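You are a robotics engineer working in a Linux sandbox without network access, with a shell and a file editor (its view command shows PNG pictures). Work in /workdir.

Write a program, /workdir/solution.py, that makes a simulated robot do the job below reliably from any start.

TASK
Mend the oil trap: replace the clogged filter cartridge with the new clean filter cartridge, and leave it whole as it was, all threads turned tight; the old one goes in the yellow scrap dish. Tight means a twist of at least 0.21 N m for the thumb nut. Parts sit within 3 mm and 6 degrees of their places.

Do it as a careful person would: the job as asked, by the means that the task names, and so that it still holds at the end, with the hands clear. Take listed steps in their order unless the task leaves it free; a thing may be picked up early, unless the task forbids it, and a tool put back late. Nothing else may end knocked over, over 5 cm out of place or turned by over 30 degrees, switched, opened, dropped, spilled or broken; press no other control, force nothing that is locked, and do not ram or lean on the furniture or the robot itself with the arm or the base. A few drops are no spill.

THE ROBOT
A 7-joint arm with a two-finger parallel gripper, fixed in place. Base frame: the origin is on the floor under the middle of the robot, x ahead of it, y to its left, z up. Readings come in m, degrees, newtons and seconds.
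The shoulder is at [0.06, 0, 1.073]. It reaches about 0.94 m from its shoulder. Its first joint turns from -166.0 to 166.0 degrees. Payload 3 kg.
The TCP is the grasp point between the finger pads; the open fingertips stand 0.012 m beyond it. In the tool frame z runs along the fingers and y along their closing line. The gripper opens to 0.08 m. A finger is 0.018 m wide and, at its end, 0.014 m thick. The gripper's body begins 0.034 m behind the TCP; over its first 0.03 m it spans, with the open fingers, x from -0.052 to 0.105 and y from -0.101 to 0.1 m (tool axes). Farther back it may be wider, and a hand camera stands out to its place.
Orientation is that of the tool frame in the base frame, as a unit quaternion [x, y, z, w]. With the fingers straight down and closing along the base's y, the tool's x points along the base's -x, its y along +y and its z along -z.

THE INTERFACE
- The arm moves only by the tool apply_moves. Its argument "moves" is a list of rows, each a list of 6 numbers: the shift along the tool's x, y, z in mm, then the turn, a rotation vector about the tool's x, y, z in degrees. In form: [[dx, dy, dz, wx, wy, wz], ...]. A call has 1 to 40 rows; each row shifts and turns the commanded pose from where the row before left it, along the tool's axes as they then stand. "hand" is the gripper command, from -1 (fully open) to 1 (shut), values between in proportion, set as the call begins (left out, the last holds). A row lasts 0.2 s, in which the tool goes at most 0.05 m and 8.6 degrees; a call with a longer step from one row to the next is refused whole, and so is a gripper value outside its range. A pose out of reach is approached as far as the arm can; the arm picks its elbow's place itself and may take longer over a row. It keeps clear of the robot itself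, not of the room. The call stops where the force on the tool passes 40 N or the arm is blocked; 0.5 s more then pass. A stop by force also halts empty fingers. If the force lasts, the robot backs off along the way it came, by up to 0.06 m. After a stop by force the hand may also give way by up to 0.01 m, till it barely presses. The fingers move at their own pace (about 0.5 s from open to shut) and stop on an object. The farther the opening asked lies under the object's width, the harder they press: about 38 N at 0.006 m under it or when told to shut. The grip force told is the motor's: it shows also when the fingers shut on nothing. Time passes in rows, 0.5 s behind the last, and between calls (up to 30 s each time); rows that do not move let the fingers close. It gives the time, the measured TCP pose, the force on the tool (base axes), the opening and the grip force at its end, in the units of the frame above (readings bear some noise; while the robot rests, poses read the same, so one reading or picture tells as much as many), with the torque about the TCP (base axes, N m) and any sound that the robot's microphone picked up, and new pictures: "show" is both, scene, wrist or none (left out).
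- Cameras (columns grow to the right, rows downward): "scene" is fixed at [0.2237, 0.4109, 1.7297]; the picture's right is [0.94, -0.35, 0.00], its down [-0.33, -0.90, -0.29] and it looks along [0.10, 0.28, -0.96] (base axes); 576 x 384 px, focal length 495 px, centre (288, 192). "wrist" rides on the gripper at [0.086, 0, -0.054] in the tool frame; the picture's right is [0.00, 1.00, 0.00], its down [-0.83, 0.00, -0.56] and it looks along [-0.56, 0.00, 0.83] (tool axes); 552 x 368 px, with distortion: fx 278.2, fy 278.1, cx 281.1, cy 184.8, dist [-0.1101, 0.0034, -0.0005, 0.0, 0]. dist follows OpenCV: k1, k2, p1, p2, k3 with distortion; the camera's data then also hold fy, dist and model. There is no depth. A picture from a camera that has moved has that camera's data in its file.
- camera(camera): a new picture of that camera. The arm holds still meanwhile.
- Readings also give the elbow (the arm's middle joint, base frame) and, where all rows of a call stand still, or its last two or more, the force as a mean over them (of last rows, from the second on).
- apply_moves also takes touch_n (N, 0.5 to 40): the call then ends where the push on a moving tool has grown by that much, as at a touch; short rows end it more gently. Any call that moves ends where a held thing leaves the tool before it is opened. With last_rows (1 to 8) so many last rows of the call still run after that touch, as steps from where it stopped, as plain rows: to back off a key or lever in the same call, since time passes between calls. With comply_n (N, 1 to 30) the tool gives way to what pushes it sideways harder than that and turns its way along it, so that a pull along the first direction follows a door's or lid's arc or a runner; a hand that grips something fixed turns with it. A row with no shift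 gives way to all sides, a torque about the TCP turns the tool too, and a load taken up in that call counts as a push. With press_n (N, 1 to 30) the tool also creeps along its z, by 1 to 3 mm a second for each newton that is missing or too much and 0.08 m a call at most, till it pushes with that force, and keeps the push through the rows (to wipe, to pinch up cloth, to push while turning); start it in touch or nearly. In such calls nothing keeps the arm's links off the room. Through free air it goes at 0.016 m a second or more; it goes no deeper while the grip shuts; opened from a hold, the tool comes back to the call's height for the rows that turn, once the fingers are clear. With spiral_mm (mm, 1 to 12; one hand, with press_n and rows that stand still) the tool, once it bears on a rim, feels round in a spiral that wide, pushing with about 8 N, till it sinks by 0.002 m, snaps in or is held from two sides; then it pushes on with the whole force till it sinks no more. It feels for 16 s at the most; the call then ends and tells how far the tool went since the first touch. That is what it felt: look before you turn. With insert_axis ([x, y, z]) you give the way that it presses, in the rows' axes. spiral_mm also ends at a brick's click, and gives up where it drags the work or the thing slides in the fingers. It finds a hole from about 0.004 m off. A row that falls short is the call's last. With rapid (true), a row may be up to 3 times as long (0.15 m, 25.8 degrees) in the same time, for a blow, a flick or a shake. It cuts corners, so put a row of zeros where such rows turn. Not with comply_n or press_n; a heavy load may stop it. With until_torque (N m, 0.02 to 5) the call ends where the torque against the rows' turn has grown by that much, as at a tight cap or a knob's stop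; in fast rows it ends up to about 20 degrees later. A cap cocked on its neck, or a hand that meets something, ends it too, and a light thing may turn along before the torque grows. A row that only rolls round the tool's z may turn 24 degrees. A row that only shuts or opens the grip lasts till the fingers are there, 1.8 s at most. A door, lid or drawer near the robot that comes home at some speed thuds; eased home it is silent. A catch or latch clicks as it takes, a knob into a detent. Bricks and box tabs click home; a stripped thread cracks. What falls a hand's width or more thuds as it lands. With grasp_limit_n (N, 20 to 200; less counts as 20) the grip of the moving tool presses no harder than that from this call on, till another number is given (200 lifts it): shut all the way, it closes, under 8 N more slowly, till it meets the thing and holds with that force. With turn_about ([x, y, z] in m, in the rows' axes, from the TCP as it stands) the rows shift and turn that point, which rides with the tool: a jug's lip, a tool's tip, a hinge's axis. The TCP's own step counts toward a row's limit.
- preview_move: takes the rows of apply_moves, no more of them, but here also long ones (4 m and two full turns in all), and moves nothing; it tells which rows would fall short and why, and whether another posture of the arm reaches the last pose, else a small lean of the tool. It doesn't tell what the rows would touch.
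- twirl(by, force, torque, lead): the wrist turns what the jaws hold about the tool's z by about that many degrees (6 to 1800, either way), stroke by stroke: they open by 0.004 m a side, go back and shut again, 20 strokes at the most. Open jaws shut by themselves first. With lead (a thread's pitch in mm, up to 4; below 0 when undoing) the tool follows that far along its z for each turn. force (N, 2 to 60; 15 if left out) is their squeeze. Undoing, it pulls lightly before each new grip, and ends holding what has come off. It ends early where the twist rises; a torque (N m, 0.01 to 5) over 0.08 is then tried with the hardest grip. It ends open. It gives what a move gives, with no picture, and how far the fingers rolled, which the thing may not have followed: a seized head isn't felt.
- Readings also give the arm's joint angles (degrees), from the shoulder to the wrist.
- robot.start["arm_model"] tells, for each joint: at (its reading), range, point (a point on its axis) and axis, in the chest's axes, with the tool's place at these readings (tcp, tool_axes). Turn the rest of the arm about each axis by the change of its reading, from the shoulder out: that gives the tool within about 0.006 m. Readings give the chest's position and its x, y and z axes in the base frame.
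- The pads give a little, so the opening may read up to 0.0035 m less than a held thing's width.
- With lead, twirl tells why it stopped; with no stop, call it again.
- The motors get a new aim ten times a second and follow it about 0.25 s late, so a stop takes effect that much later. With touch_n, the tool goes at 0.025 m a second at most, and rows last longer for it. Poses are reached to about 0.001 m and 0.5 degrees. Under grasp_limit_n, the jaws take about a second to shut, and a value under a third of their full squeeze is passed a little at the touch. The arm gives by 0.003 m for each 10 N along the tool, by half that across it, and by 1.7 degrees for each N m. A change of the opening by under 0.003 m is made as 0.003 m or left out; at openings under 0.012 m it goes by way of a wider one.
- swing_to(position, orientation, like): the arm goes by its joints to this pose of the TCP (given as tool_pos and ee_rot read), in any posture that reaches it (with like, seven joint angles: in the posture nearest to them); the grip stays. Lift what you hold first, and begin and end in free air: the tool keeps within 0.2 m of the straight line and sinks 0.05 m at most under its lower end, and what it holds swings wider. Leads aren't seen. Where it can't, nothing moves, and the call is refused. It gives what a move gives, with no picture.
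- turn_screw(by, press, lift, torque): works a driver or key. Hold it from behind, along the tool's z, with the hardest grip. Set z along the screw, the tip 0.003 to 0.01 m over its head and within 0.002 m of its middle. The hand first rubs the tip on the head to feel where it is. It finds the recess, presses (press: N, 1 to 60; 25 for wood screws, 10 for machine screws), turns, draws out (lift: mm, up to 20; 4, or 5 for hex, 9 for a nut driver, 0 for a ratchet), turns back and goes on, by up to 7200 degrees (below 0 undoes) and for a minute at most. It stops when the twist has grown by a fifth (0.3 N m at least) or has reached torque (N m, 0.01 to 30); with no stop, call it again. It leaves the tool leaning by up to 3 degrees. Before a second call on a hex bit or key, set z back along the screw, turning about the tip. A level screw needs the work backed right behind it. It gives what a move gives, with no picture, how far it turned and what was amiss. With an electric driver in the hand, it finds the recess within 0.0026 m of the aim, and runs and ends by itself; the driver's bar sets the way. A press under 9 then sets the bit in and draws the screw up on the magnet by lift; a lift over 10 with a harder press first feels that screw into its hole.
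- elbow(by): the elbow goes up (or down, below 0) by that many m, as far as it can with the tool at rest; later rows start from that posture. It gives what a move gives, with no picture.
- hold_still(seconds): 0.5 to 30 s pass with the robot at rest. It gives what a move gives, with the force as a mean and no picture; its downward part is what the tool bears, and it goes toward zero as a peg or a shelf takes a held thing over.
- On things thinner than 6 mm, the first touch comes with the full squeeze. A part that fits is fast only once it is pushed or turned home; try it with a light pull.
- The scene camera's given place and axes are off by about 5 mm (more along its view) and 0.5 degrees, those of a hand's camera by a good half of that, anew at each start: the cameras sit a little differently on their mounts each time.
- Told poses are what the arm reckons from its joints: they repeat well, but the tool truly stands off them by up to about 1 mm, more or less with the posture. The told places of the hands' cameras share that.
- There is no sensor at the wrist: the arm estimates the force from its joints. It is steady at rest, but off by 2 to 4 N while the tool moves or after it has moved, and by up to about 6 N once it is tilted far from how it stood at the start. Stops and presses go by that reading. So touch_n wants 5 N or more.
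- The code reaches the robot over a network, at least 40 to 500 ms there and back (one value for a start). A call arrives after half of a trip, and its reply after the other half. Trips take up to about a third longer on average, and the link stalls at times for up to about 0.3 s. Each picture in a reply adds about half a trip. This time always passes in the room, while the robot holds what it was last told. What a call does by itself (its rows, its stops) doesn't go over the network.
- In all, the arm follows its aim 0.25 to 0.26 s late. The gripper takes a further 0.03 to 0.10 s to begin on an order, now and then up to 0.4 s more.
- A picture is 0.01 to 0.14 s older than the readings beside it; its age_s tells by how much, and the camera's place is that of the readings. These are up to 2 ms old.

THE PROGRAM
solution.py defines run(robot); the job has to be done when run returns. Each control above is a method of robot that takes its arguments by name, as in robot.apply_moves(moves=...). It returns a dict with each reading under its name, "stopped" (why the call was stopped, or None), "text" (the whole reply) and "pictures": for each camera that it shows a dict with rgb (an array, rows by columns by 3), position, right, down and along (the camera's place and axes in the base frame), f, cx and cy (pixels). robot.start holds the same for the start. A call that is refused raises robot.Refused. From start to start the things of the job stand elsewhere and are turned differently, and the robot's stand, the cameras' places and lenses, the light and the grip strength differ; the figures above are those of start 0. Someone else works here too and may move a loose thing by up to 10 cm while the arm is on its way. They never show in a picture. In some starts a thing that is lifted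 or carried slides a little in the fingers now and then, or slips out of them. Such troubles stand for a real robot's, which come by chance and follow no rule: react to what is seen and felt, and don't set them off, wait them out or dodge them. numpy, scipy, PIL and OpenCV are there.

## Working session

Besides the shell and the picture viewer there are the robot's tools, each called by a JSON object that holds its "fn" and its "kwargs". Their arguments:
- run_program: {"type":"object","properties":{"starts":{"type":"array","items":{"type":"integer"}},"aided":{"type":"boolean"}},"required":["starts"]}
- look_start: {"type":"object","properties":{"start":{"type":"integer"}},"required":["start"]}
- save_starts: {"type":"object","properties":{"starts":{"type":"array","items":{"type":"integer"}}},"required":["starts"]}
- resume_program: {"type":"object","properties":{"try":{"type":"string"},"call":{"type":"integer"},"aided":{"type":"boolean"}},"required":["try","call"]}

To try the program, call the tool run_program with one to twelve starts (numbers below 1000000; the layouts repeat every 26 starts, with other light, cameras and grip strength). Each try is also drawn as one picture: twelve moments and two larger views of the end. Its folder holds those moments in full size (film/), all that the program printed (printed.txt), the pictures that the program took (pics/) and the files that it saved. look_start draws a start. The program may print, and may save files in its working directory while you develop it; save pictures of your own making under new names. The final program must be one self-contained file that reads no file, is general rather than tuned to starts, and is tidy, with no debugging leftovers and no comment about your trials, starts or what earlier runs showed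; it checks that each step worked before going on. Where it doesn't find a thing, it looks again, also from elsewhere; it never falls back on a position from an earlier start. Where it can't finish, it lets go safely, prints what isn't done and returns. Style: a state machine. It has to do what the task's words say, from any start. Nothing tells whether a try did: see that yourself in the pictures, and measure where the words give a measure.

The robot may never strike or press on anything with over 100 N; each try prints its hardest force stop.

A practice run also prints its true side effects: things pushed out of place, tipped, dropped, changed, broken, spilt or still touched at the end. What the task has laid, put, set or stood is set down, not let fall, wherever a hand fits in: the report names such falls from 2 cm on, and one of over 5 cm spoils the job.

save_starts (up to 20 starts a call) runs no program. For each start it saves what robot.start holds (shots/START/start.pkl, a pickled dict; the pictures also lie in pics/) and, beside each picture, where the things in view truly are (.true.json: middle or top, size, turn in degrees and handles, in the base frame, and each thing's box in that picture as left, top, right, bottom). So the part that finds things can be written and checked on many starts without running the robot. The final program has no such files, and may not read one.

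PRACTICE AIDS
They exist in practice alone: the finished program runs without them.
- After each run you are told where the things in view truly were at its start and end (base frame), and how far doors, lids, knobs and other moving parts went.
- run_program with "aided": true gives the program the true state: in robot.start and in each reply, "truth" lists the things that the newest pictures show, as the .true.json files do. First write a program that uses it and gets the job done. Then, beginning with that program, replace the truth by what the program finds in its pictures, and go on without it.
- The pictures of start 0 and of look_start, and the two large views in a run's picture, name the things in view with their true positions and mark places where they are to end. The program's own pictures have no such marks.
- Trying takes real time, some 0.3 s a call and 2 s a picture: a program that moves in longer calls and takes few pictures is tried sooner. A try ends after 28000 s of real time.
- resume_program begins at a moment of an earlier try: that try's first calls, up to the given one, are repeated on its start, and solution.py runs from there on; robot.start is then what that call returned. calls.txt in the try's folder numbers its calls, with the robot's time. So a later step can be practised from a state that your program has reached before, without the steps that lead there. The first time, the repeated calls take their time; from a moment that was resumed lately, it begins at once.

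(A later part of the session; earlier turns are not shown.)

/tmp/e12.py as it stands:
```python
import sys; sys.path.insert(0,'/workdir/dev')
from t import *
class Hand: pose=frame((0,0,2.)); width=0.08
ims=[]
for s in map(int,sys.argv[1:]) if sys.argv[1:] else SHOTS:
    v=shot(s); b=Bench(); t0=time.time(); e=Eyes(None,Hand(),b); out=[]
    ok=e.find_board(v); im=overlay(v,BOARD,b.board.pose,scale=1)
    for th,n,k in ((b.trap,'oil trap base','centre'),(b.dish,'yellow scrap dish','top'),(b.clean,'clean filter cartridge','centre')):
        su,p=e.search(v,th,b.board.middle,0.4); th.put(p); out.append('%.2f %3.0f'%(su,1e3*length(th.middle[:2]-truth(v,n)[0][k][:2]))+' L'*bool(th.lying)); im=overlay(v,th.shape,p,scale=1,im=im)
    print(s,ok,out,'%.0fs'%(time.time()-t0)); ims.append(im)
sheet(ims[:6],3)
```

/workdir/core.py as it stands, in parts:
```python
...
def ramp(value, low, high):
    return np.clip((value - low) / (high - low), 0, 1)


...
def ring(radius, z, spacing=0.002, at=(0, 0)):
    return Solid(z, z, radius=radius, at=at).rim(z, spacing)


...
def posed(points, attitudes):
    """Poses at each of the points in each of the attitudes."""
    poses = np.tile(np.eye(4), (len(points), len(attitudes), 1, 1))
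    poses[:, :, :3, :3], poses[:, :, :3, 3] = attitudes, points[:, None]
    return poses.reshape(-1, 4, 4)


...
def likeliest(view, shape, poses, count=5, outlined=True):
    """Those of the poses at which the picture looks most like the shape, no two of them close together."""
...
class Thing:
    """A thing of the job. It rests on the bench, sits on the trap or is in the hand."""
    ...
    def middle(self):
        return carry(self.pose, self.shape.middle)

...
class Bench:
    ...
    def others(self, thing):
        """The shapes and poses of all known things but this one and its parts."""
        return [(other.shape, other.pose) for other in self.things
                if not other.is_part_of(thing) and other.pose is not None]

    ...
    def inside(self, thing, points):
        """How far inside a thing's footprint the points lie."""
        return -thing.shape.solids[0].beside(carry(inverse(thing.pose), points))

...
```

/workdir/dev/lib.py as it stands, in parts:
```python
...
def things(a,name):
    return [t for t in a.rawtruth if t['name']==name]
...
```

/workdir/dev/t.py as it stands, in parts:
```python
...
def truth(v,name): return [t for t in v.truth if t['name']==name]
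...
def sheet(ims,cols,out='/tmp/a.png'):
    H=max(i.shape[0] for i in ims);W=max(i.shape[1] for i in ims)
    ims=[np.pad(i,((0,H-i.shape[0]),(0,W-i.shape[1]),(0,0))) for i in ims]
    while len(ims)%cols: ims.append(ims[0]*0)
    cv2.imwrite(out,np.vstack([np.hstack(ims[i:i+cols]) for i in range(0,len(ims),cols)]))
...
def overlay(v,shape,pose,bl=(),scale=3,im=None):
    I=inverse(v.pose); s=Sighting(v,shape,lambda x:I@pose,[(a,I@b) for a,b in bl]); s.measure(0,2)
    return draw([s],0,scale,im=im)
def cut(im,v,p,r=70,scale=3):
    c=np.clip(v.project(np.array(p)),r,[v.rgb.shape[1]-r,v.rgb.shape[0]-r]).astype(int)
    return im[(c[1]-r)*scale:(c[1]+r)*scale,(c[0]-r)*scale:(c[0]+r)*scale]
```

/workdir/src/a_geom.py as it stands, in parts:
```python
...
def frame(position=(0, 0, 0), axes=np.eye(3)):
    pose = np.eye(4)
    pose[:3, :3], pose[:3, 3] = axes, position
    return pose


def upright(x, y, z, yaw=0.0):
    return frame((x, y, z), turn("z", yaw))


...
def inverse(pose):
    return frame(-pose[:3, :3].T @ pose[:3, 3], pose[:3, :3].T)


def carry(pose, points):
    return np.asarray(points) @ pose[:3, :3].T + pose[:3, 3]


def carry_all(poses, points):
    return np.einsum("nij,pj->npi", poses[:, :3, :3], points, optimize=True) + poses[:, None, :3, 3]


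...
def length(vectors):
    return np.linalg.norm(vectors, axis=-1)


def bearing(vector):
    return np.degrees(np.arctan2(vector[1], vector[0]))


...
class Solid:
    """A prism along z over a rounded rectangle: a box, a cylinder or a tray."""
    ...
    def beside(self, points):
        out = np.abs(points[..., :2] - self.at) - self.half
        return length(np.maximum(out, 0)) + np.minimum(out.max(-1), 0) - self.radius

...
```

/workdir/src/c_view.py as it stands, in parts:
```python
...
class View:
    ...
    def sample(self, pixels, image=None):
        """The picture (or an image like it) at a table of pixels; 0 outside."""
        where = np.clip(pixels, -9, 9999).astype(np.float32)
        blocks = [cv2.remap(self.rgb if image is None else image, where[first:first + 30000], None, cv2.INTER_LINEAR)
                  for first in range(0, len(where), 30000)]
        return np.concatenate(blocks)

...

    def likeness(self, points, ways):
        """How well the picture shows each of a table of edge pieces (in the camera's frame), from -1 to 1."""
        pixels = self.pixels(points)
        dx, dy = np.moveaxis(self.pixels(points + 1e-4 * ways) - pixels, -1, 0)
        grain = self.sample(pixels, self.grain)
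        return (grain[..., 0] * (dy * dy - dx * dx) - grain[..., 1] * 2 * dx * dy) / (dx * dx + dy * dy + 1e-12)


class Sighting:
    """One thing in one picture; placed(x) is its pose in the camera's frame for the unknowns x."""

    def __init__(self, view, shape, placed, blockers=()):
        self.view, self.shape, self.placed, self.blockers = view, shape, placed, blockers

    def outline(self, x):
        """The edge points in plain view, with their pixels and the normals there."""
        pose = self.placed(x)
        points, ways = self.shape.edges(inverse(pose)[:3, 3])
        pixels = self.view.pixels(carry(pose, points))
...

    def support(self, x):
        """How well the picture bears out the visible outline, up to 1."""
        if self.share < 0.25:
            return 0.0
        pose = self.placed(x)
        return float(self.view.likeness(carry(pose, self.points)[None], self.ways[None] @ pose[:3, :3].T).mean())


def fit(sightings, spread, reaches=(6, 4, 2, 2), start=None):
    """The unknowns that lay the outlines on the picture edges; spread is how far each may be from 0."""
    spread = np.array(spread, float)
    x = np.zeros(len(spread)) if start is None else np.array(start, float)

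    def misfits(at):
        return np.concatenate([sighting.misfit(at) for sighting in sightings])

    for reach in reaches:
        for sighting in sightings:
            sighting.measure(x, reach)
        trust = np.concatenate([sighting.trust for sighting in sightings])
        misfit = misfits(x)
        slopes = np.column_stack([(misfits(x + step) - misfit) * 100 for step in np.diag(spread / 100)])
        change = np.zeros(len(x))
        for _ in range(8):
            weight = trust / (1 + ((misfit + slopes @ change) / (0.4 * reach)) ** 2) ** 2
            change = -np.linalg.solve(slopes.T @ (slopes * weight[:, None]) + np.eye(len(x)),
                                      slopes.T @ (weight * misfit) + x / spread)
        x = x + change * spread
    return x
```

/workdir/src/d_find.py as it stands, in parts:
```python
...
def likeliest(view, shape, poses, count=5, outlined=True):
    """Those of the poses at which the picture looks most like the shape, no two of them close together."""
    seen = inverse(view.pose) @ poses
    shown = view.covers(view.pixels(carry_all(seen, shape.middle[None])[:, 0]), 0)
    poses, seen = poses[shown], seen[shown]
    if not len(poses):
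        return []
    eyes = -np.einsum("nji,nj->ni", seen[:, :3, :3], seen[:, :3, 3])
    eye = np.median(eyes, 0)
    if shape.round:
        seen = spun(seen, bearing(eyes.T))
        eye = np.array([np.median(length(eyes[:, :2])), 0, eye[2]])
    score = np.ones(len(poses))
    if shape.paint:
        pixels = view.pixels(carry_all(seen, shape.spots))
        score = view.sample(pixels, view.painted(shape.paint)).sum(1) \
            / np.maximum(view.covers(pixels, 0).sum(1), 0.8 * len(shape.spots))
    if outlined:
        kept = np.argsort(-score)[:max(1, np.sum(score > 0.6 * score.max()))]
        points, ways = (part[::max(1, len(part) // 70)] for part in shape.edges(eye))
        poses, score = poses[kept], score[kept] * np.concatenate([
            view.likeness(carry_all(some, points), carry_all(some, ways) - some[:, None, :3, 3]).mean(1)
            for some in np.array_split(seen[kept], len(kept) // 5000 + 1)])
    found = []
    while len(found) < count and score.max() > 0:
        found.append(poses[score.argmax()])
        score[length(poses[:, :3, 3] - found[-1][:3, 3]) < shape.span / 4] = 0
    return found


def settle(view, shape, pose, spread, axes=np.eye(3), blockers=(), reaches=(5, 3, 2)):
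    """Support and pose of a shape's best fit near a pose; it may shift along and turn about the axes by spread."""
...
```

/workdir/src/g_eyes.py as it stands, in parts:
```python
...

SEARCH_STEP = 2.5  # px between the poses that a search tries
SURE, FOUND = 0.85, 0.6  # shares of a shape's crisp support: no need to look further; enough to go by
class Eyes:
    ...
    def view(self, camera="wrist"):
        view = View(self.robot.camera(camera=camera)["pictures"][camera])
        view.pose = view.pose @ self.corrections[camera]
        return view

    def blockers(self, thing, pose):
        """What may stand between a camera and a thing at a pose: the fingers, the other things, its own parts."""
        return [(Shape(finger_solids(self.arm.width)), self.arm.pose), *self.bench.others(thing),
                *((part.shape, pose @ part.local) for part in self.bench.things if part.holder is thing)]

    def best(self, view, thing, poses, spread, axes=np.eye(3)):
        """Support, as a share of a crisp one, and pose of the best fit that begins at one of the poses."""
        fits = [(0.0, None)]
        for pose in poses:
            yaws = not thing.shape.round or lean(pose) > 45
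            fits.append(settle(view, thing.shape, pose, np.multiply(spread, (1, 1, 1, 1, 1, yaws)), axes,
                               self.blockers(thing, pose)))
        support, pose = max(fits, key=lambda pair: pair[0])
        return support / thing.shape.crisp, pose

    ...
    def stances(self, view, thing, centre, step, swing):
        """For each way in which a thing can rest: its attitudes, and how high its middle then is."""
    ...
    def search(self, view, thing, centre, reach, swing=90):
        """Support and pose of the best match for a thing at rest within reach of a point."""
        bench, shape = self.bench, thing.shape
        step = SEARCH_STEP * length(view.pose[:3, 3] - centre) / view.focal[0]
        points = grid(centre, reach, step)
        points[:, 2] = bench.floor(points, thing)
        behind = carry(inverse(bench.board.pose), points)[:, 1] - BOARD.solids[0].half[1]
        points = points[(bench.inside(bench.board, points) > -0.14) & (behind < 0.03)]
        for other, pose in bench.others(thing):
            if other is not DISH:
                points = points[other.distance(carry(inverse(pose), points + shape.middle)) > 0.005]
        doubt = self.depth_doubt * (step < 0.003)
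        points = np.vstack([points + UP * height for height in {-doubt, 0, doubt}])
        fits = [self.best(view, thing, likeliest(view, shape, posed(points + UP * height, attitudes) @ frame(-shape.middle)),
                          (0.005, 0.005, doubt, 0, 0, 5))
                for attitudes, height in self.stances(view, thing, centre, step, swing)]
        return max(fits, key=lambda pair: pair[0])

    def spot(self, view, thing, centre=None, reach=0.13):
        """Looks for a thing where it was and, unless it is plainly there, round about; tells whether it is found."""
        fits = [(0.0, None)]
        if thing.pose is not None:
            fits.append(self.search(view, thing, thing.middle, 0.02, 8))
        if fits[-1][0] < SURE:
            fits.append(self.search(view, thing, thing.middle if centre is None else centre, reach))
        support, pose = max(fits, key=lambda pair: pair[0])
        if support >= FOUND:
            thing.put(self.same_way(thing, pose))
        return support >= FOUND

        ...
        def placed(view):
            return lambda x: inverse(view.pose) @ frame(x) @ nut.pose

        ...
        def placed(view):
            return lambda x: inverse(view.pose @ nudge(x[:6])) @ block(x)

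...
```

View /tmp/a.png

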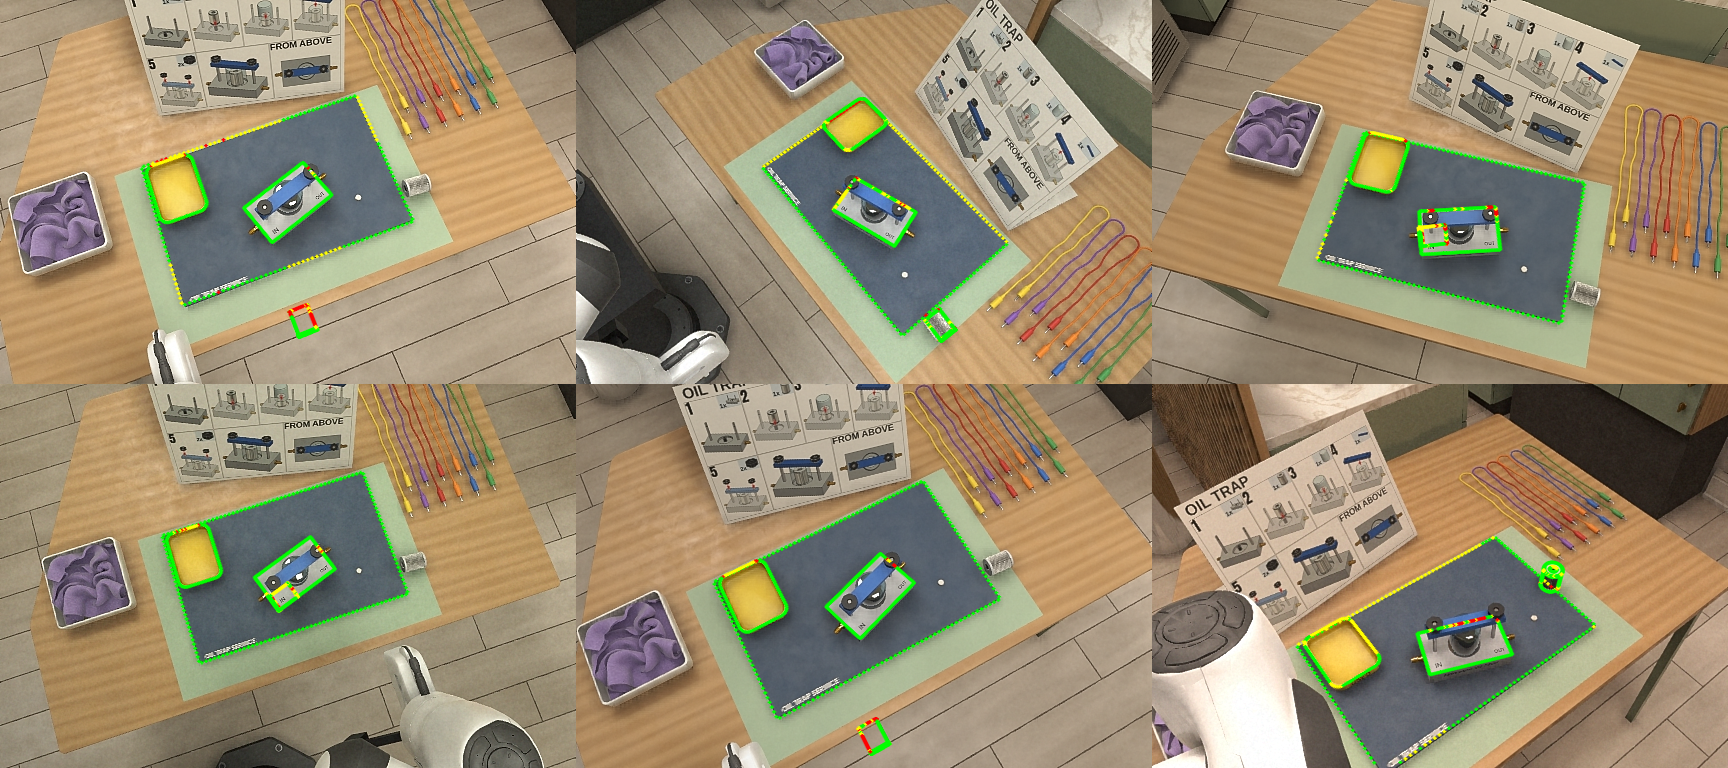

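```bash
cd /workdir; python - <<'E'
p='src/c_view.py'; s=open(p).read()
a=s.index('    def support'); b=s.index('def fit(')
s=s[:a]+'''    def support(self, x):
        """How well the picture bears out the visible outline, up to 1; its weakest sides count most."""
        if self.share < 0.25:
            return 0.0
        pose = self.placed(x)
        points = carry(pose, self.points)
        likeness = self.view.likeness(points[None], self.ways[None] @ pose[:3, :3].T)[0]
        pixels = self.view.pixels(points)
        round_about = likeness[np.argsort(bearing((pixels - pixels.mean(0)).T))]
        sides = sorted(side.mean() for side in np.array_split(round_about, 8))
        return float(np.average(sides, weights=(3, 3, 3, 2, 1, 1, 1, 1)))


'''+s[b:]
open(p,'w').write(s)
p='src/g_eyes.py'; s=open(p).read()
a=s.index('        fits = [self.best(view, thing, likeliest(view, shape, posed(points + UP'); b=s.index('    def spot(')
s=s[:a]+'''        poses = [pose for attitudes, height in self.stances(view, thing, centre, step, swing)
                 for pose in likeliest(view, shape, posed(points + UP * height, attitudes) @ frame(-shape.middle),
                                       3 if reach < 0.05 else 12)
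                 if all(other is DISH or gap(shape, pose, other, place) > -0.004 for other, place in bench.others(thing))]
        return self.best(view, thing, poses, (0.005, 0.005, doubt, 0, 0, 5))

'''+s[b:]
open(p,'w').write(s)
p='/tmp/e12.py'; s=open(p).read()
s=s.replace("    print(s,ok","""    true=truth(v,'clean filter cartridge')[0]['centre']; b.things.append(Thing('x',BOWL)); b.things[-1].put(upright(*true[:2],0.72)); b.clean.local=None
    su,p=e.search(v,b.clean,b.board.middle,0.4); out.append('false %.2f'%su)
    print(s,ok""")
open(p,'w').write(s)
E
python /tmp/e12.py
```

```text
0 True ['0.84   6', '1.02   6', '0.58   6 L', 'false 0.55'] 7s
1 True ['0.70   6', '1.06   4', '1.09   6', 'false 0.62'] 6s
2 True ['0.89  10', '0.91  16', '1.04   9', 'false 0.62'] 5s
3 True ['0.90   8', '1.02   8', '1.30   8', 'false 0.71'] 9s
4 True ['0.93  10', '1.02   9', '1.12   9', 'false 0.87'] 9s
5 True ['0.90   6', '1.03   5', '1.30   7', 'false 0.70'] 9s
6 True ['0.75   5', '1.06   5', '1.15   5', 'false 0.69'] 9s
7 True ['0.89   7', '1.04   6', '1.17   7', 'false 0.51'] 7s
8 True ['0.64   7', '1.07   8', '1.19   8', 'false 0.46'] 9s
9 True ['0.89  10', '1.08  11', '1.21   9', 'false 0.81'] 9s
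10 True ['0.59   6', '1.04  12', '1.10  10', 'false 0.63'] 9s
11 True ['0.82   5', '0.98   3', '0.94  14', 'false 0.47'] 8s
12 True ['0.83   8', '1.05   7', '0.96   7', 'false 0.47'] 8s
13 True ['0.86  12', '1.02  12', '0.94  10', 'false 0.39'] 10s
14 True ['0.86   8', '1.05   7', '1.14   8', 'false 0.61'] 9sTraceback (most recent call last):
  File "/tmp/e12.py", line 7, in <module>
    ok=e.find_board(v); im=overlay(v,BOARD,b.board.pose,scale=1)
                           ~~~~~~~^^^^^^^^^^^^^^^^^^^^^^^^^^^^^^
  File "/workdir/dev/t.py", line 39, in overlay
    I=inverse(v.pose); s=Sighting(v,shape,lambda x:I@pose,[(a,I@b) for a,b in bl]); s.measure(0,2)
                                                                                    ~~~~~~~~~^^^^^
  File "/workdir/core.py", line 400, in measure
    self.points, self.ways, pixels, self.normals = self.outline(x)
                                                   ~~~~~~~~~~~~^^^
  File "/workdir/core.py", line 378, in outline
    pose = self.placed(x)
  File "/workdir/dev/t.py", line 39, in <lambda>
    I=inverse(v.pose); s=Sighting(v,shape,lambda x:I@pose,[(a,I@b) for a,b in bl]); s.measure(0,2)
                                                   ~^~~~~
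ValueError: matmul: Input operand 1 does not have enough dimensions (has 0, gufunc core with signature (n?,k),(k,m?)->(n?,m?) requires 1)
```

```bash
cd /workdir; python - <<'E'
p='src/c_view.py'; s=open(p).read()
a=s.index('    def support'); b=s.index('def fit(')
s=s[:a]+'''    def support(self, x):
        """How well the picture bears out the visible outline, up to 1."""
        if self.share < 0.25:
            return 0.0
        pose = self.placed(x)
        return float(self.view.likeness(carry(pose, self.points)[None], self.ways[None] @ pose[:3, :3].T).mean())


'''+s[b:]
open(p,'w').write(s)
p='/tmp/e12.py'; s=open(p).read()
s=s.replace("    print(s,ok","    fs.append(cut(overlay(v,CLEAN,p),v,carry(p,CLEAN.middle),40))\n    print(s,ok").replace("ims=[]","ims=[];fs=[]").replace("sheet(ims[:6],3)","sheet(fs,6)")
open(p,'w').write(s)
E
python /tmp/e12.py 0 1 2 3 4 5 6 9 10 14 52 78
```

```text
0 True ['0.90   6', '1.05   6', '0.77 369 L', 'false 0.77'] 7s
1 True ['0.78   6', '1.08   4', '1.17   6', 'false 0.91'] 6s
2 True ['0.93  10', '0.97  16', '1.12   9', 'false 0.85'] 5s
3 True ['0.94   8', '1.04   8', '1.33   8', 'false 0.93'] 8s
4 True ['0.97  10', '1.05   9', '1.19   9', 'false 0.99'] 8s
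5 True ['0.94   6', '1.05   5', '1.35   7', 'false 0.85'] 8s
6 True ['0.81   5', '1.07   5', '1.21   5', 'false 0.89'] 7s
9 True ['0.92  10', '1.09  11', '1.27   9', 'false 0.97'] 7s
10 True ['0.65   6', '1.06  12', '1.15  10', 'false 0.81'] 6s
14 True ['0.91   8', '1.06   7', '1.21   8', 'false 0.86'] 6s
52 True ['0.82  13', '1.01  12', '0.75 319 L', 'false 0.75'] 5s
78 True ['0.88   2', '1.06   3', '0.86 305 L', 'false 0.86'] 5s
```

View /tmp/a.png

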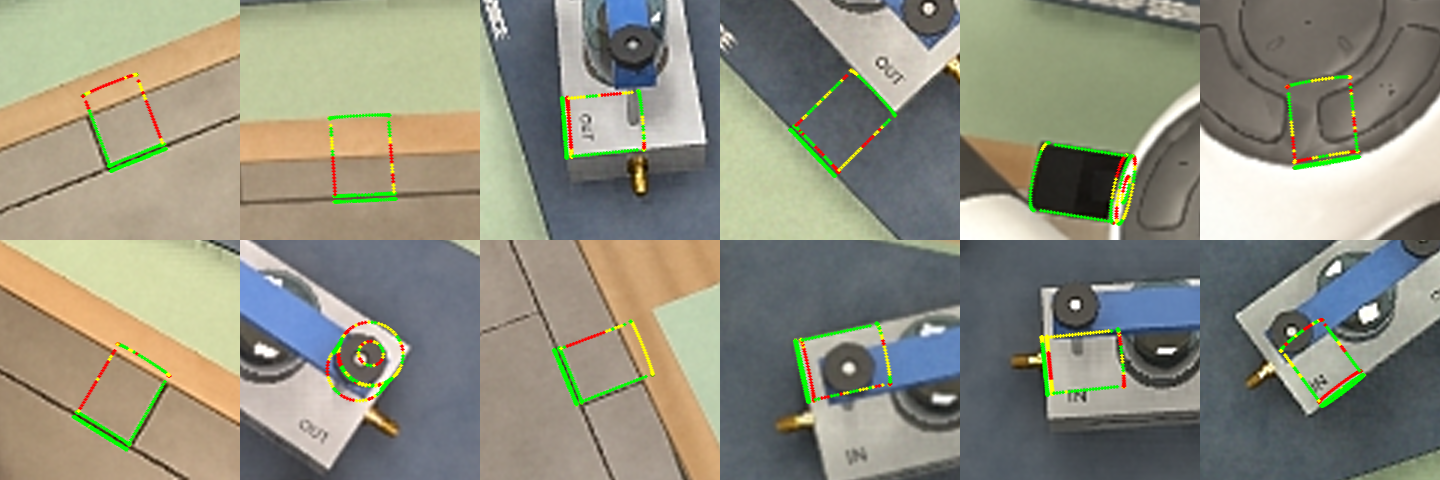

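```bash
cd /workdir; python - <<'E'
p='src/c_view.py'; s=open(p).read()
a=s.index('    def likeness'); b=s.index('class Sighting')
s=s[:a]+'''    def likeness(self, points, ways):
        """How well the picture shows each row of a table of edge pieces (in the camera's frame), up to 1."""
        pixels = self.pixels(points)
        dx, dy = np.moveaxis(self.pixels(points + 1e-4 * ways) - pixels, -1, 0)
        grain, size = self.sample(pixels, self.grain), np.hypot(dx, dy) + 1e-9
        return ((grain[..., 0] * (dy * dy - dx * dx) - grain[..., 1] * 2 * dx * dy) / size).sum(1) / size.sum(1)

    def stands_out(self, shape, seen):
        """For poses in the camera's frame: how much of the ground round the shape is of another colour than it."""
        inner = np.median(self.sample(self.pixels(carry_all(seen, shape.spots))), 1)[:, None]
        circle = ring(1.1 * np.hypot(shape.span, shape.middle[2]), 0, 0.012)[0]
        outer = self.sample(self.pixels(carry_all(seen, shape.middle[None]) + circle))
        ratio = np.log((outer + 6) / (inner + 6))
        shade = ratio.mean(-1, keepdims=True)
        return ramp(length(ratio - shade) + 0.25 * np.abs(shade[..., 0]), 0.06, 0.12).mean(1)


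'''+s[b:]
s=s.replace("self.ways[None] @ pose[:3, :3].T).mean())","self.ways[None] @ pose[:3, :3].T)[0])")
open(p,'w').write(s)
p='src/d_find.py'; s=open(p).read()
s=s.replace("- some[:, None, :3, 3]).mean(1)\n","- some[:, None, :3, 3])\n")
open(p,'w').write(s)
p='src/g_eyes.py'; s=open(p).read()
s=s.replace('''        behind = carry(inverse(bench.board.pose), points)[:, 1] - BOARD.solids[0].half[1]
        points = points[(bench.inside(bench.board, points) > -0.14) & (behind < 0.03)]
''','''        points = points[SURROUNDINGS.beside(carry(inverse(bench.board.pose), points)) < 0]
''')
s=s.replace("SEARCH_STEP =","SURROUNDINGS = Solid(0, 0, (0.39, 0.21), at=(0, -0.025))  # where things are looked for, in the board's frame\nSEARCH_STEP =")
s=s.replace('''            fits.append(settle(view, thing.shape, pose, np.multiply(spread, (1, 1, 1, 1, 1, yaws)), axes,
                               self.blockers(thing, pose)))
''','''            support, pose = settle(view, thing.shape, pose, np.multiply(spread, (1, 1, 1, 1, 1, yaws)), axes,
                                   self.blockers(thing, pose))
            if thing.shape in (CLEAN, CLOGGED) and thing.holder is None:
                support *= view.stands_out(thing.shape, inverse(view.pose) @ pose[None])[0] ** 2
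            fits.append((support, pose))
''')
open(p,'w').write(s)
E
python /tmp/e12.py 0 1 2 3 4 5 6 9 10 14 26 52 78 104 11 21 15 30
```

```text
0 True ['0.90   6', '1.05   6', '0.64   6 L', 'false 0.64'] 7s
1 True ['0.79   6', '1.08   4', '1.20   6', 'false 0.47'] 8s
2 True ['0.93  10', '0.98  16', '1.17   9', 'false 0.49'] 6s
3 True ['0.94   8', '1.04   8', '1.33   8', 'false 0.68'] 9s
4 True ['0.97  10', '1.05   9', '1.23   9', 'false 0.58'] 9s
5 True ['0.94   6', '1.05   5', '1.35   7', 'false 0.74'] 9s
6 True ['0.82   5', '1.07   5', '1.23   5', 'false 0.56'] 9s
9 True ['0.93  10', '1.09  11', '1.16   9', 'false 0.84'] 10s
10 True ['0.64   6', '1.06  12', '1.19  10', 'false 0.56'] 8s
14 True ['0.91   8', '1.06   7', '1.25   8', 'false 0.90'] 8s
26 True ['0.85   6', '1.01   9', '0.90   5 L', 'false 0.60'] 6s
52 True ['0.82  13', '1.01  12', '0.99 335 L', 'false 0.99'] 7s
78 True ['0.89   2', '1.06   3', '0.80 308 L', 'false 0.80'] 6s
104 True ['0.93   6', '1.06   5', '0.70   8 L', 'false 0.58'] 7s
11 True ['0.89   5', '1.02   3', '1.00  14', 'false 0.45'] 8s
21 True ['0.85   9', '1.02   6', '1.04   6', 'false 0.42'] 10s
15 True ['0.85  11', '1.00  11', '1.20  10', 'false 0.47'] 9s
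30 True ['0.88   6', '1.04   6', '1.18   6', 'false 0.55'] 7s
```

View /tmp/a.png

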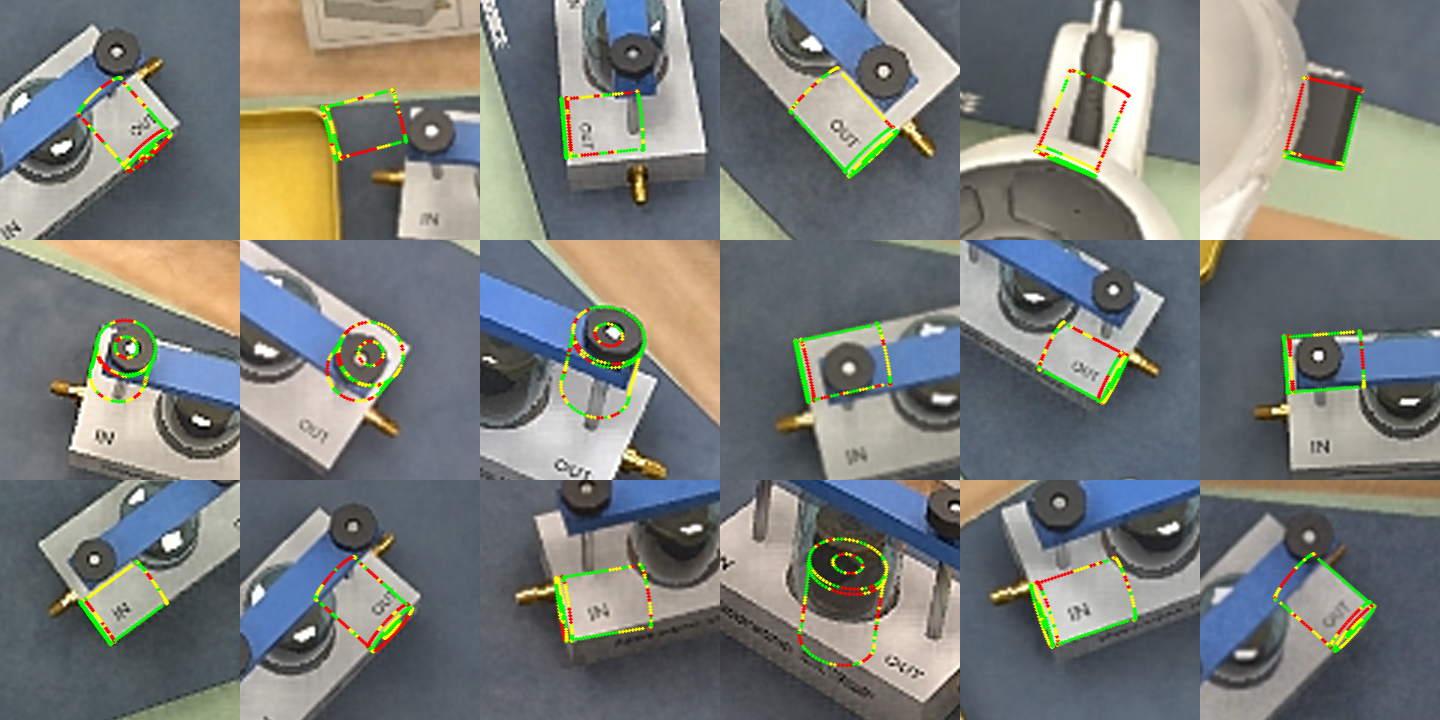

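```bash
cd /workdir && wc -l src/*.py && cat src/a_geom.py src/b_parts.py
```

```text
  167 src/a_geom.py
  140 src/b_parts.py
  146 src/c_view.py
   65 src/d_find.py
  142 src/e_arm.py
  201 src/f_bench.py
  170 src/g_eyes.py
 1031 total
from enum import Enum, auto
from functools import cache, cached_property
from itertools import product

import cv2
import numpy as np
from scipy.spatial.transform import Rotation


# ------------------------------------------------------------------ geometry

UP = np.array([0.0, 0.0, 1.0])


def turn(axis, degrees):
    return Rotation.from_euler(axis, degrees, degrees=True).as_matrix()


def frame(position=(0, 0, 0), axes=np.eye(3)):
    pose = np.eye(4)
    pose[:3, :3], pose[:3, 3] = axes, position
    return pose


def upright(x, y, z, yaw=0.0):
    return frame((x, y, z), turn("z", yaw))


def nudge(step):
    """The pose of a shift (m) and a rotation vector (degrees)."""
    return frame(step[:3], Rotation.from_rotvec(step[3:], degrees=True).as_matrix())


def inverse(pose):
    return frame(-pose[:3, :3].T @ pose[:3, 3], pose[:3, :3].T)


def carry(pose, points):
    return np.asarray(points) @ pose[:3, :3].T + pose[:3, 3]


def carry_all(poses, points):
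    return np.einsum("nij,pj->npi", poses[:, :3, :3], points, optimize=True) + poses[:, None, :3, 3]


def raised(pose, height):
    return frame(UP * height) @ pose


def length(vectors):
    return np.linalg.norm(vectors, axis=-1)


def bearing(vector):
    return np.degrees(np.arctan2(vector[1], vector[0]))


def wrap(degrees, period=360.0):
    return (degrees + period / 2) % period - period / 2


def lean(pose):
    """Degrees between a pose's z axis and the vertical."""
    return np.degrees(np.arccos(np.clip(pose[2, 2], -1, 1)))


class Solid:
    """A prism along z over a rounded rectangle: a box, a cylinder or a tray."""

    def __init__(self, foot, top, half=(0, 0), radius=0.0, at=(0, 0)):
        self.foot, self.top, self.radius = foot, top, radius
        self.half, self.at = np.array(half, float), np.array(at, float)

    def beside(self, points):
        out = np.abs(points[..., :2] - self.at) - self.half
        return length(np.maximum(out, 0)) + np.minimum(out.max(-1), 0) - self.radius

    def distance(self, points):
        return np.maximum(self.beside(points), np.maximum(self.foot - points[..., 2], points[..., 2] - self.top))

    def rim(self, z, spacing):
        """Line pieces (middle, direction) round the prism at a height."""
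        middles, ways = [], []
        for quarter in range(4):
            spin = turn("z", 90 * quarter)[:2, :2]
            across, along = np.roll(self.half, quarter)
            for share in shares(2 * along, spacing):
                middles.append(spin @ (across + self.radius, along * (2 * share - 1)))
                ways.append(spin[:, 1])
            for share in shares(self.radius * np.pi / 2, spacing):
                out = turn("z", 90 * share)[:2, :2]
                middles.append(spin @ ((across, along) + self.radius * out[:, 0]))
                ways.append(spin @ out[:, 1])
        return np.insert(np.array(middles) + self.at, 2, z, 1), np.insert(np.array(ways), 2, 0, 1)

    def flanks(self, eye, spacing):
        """Line pieces of the two sides that bound a cylinder as seen from the eye."""
        sight = eye[:2] - self.at
        swing = np.degrees(np.arccos(min(1.0, self.radius / length(sight))))
        middles = [(*(self.at + self.radius * turn("z", bearing(sight) + side * swing)[:2, 0]),
                    self.foot + share * (self.top - self.foot))
                   for side in (-1, 1) for share in shares(self.top - self.foot, spacing)]
        return np.array(middles), np.tile(UP, (len(middles), 1))


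def shares(span, spacing):
    count = int(np.ceil(span / spacing))
    return (np.arange(count) + 0.5) / max(count, 1)


def segment(start, end, spacing):
    start, end = np.array(start), np.array(end)
    middles = start + np.outer(shares(length(end - start), spacing), end - start)
    return middles, np.tile((end - start) / length(end - start), (len(middles), 1))


class Shape:
    """The solids that a thing fills, and the edges and the colour by which a camera knows it."""

    def __init__(self, solids, lines=(), flanks=(), spots=(), paint=None, glass=False, crisp=0.85):
        self.solids, self.lines, self.flanks = solids, list(lines), flanks
        self.spots, self.paint, self.glass = np.array(spots), paint, glass
        self.crisp = crisp  # the support that a good picture gives its outline
        self.round = bool(flanks)
        self.height = max(solid.top for solid in solids)
        self.middle = UP * (self.height + min(solid.foot for solid in solids)) / 2
        self.span = max(length(np.abs(solid.at) + solid.half) + solid.radius for solid in solids)

    @cached_property
    def skin(self):
        return np.vstack([solid.rim(z, 0.008)[0] for solid in self.solids
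                          for z in np.linspace(solid.foot, solid.top, 2 + int((solid.top - solid.foot) / 0.025))])

    def distance(self, points):
        return np.min([solid.distance(points) for solid in self.solids], axis=0)

    def hides(self, points, eye, margin=-0.0002):
        """Whether the shape lies between the points and the eye (all in its own frame)."""
        far = length(eye - points)
        ways = (eye - points) / far[:, None]
        nearest = ((self.middle - points) * ways).sum(1)
        size = np.hypot(self.span, self.height - self.middle[2])
        hidden = length(points + nearest[:, None] * ways - self.middle) < size
        steps = np.maximum(nearest - size, 0)[hidden, None] + np.arange(0.001, 2 * size, 0.002)
        path = points[hidden, None] + steps[..., None] * ways[hidden, None]
        hidden[hidden] = ((self.distance(path) < margin) & (steps < far[hidden, None])).any(1)
        return hidden

    def edges(self, eye):
        """The edge pieces that show from the eye; of glass only the outer contour."""
        pieces = self.lines + [solid.flanks(eye, 0.002) for solid in self.flanks]
        points, ways = (np.vstack(column) for column in zip(*pieces))
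        keep = ~self.hides(points, eye)
        if self.glass:
            keep &= ~self.hides(points, 2 * points - eye)
        return points[keep], ways[keep]


def gap(shape, pose, other, other_pose):
    """The room between two shapes; below 0 where they overlap."""
    between = inverse(other_pose) @ pose
    return min(other.distance(carry(between, shape.skin)).min(),
               shape.distance(carry(inverse(between), other.skin)).min())


def underside(shape, pose):
    return carry(pose, shape.skin)[:, 2].min()


# ----------------------------------------------------------------- the things
# Each thing's frame stands in the middle of its foot; lengths are in metres.

def ramp(value, low, high):
    return np.clip((value - low) / (high - low), 0, 1)


def tones(rgb):
    """Brightness, blueness and greenness of colours."""
    red, green, blue = np.moveaxis(np.log(rgb + 6.0), -1, 0)
    return rgb[..., 1], blue - red, green - (red + blue) / 2


def slate(light, blue, green):
    return ramp(blue, -0.12, -0.02) * ramp(blue, 0.75, 0.6) * ramp(light, 165, 145) * ramp(light, 40, 55) \
        * ramp(np.abs(green), 0.12, 0.08)


def cobalt(light, blue, green):
    return ramp(blue, 0.1, 0.55) * ramp(light, 35, 50)


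def yellow(light, blue, green):
    return ramp(green, 0.13, 0.22) * ramp(blue, -0.3, -0.5)


def pale(light, blue, green):
    return ramp(light, 85, 130) * ramp(blue, -0.5, -0.35) * ramp(np.abs(green), 0.12, 0.07)


def charcoal(light, blue, green):
    return ramp(light, 150, 120) * ramp(blue, 0.2, 0.05) * ramp(blue, -0.55, -0.4) * ramp(np.abs(green), 0.14, 0.08)


def ashen(light, blue, green):
    return ramp(light, 15, 30) * ramp(blue, 0.2, 0.08) * ramp(blue, -0.6, -0.45) * ramp(np.abs(green), 0.13, 0.08)


def brown(light, blue, green):
    return ramp(blue, -0.1, -0.3) * ramp(green, 0.2, 0.13)


def mint(light, blue, green):
    return ramp(green, 0.06, 0.1) * ramp(blue, -0.55, -0.45)


def ring(radius, z, spacing=0.002, at=(0, 0)):
    return Solid(z, z, radius=radius, at=at).rim(z, spacing)


def patch(half_x, half_y, z, count=(4, 3)):
    return [(x, y, z) for x in np.linspace(-half_x, half_x, count[0]) for y in np.linspace(-half_y, half_y, count[1])]


BOARD_TOP = 0.728
BOARD_THICKNESS = 0.008
STUD_SPACING = 0.056
STUD_TOP = 0.117
BLOCK_TOP = 0.0344
RECESS_FLOOR = 0.027
BAR_SEAT = 0.093
NUT_SEAT = 0.105
THREAD_START = 0.112
THREAD_PITCH = 0.00125
DISH_FLOOR = 0.004
FINGERTIP = 0.012


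def board_shape():
    slab = Solid(-BOARD_THICKNESS, 0, (0.25, 0.155))
    return Shape([slab], [slab.rim(0, 0.01)], spots=patch(0.235, 0.14, 0, (9, 6)), paint=slate)


def fixtures_shape():
    """The board's peg and the leaflet that leans behind it; the board's y points away from the robot."""
    peg = Solid(0, 0.006, radius=0.012, at=(0.162, -0.07))
    leaflet = [Solid(0, top, (0.25, 0.01), at=(0, y)) for y, top in ((0.2, 0.04), (0.225, 0.11), (0.255, 0.26))]
    return Shape([peg, *leaflet])


def base_shape():
    block = Solid(0, BLOCK_TOP, (0.078, 0.046))
    barbs = Solid(0.01, 0.026, (0.101, 0.007))
    studs = [Solid(BLOCK_TOP, STUD_TOP, radius=0.004, at=(side * STUD_SPACING, 0)) for side in (-1, 1)]
    return Shape([block, barbs, *studs], [block.rim(BLOCK_TOP, 0.003)], spots=patch(0.06, 0.037, BLOCK_TOP, (4, 2)),
                 paint=pale)


def bar_shape():
    bar = Solid(0, 0.012, (0.071, 0.013))
    holes = [ring(0.0058, 0.012, 0.0015, (side * STUD_SPACING, 0)) for side in (-1, 1)]
    return Shape([bar], [bar.rim(0.012, 0.002), bar.rim(0, 0.003), *holes], spots=patch(0.035, 0.007, 0.012, (5, 2)),
                 paint=cobalt)


def nut_shape():
    head, hub = Solid(0.005, 0.015, radius=0.0141), Solid(0, 0.005, radius=0.008)
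    return Shape([head, hub], [head.rim(0.015, 0.0015), head.rim(0.005, 0.002), ring(0.0045, 0.015, 0.001)], [head],
                 ring(0.009, 0.015, 0.008)[0], charcoal, crisp=0.65)


def cartridge_shape(paint):
    caps = [Solid(0, 0.0033, radius=0.0189), Solid(0.0467, 0.05, radius=0.0189)]
    pleats = Solid(0.0033, 0.0467, radius=0.0183)
    lines = [ring(0.0189, z) for z in (0, 0.0467, 0.05)] + [ring(0.0073, z) for z in (0, 0.05)]
    spots = np.vstack([ring(0.011, z, 0.02)[0] for z in (0.012, 0.03, 0.046)])
    return Shape([*caps, pleats], lines, [pleats], spots, paint, crisp=0.6)


def bowl_shape():
    wall, crown = Solid(0, 0.0615, radius=0.029), Solid(0.0615, 0.066, radius=0.0255)
    return Shape([wall, crown], [wall.rim(0, 0.002), crown.rim(0.066, 0.002)], [wall], glass=True, crisp=0.55)


def dish_shape():
    tray = Solid(0, 0.024, (0.032, 0.047), 0.018)
    return Shape([tray], [tray.rim(0.024, 0.004)], spots=patch(0.025, 0.04, 0.016), paint=yellow)


def finger_solids(opening):
    """Each finger steps outward from its pad toward the gripper's body."""
    steps = ((-0.005, FINGERTIP, 0, 0.0137), (-0.012, -0.005, 0.009, 0.0195), (-0.019, -0.012, 0.012, 0.024),
             (-0.034, -0.019, 0.004, 0.027))
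    return [Solid(foot, top, (0.009, (far - near) / 2), at=(0, side * (opening + near + far) / 2))
            for side in (-1, 1) for foot, top, near, far in steps]


@cache
def hand_shape(opening):
    body = Solid(-0.11, -0.035, (0.018, 0.09), 0.01)
    plug = Solid(-0.11, -0.05, (0.012, 0.017), at=(-0.04, 0))
    camera = Solid(-0.11, -0.05, (0.038, 0.016), at=(0.067, 0))
    wrist = Solid(-0.25, -0.11, radius=0.06)
    return Shape([*finger_solids(opening), body, plug, camera, wrist])


BOARD, BASE, BAR, NUT, BOWL, DISH = board_shape(), base_shape(), bar_shape(), nut_shape(), bowl_shape(), dish_shape()
CLEAN, CLOGGED, FIXTURES = cartridge_shape(ashen), cartridge_shape(brown), fixtures_shape()
```

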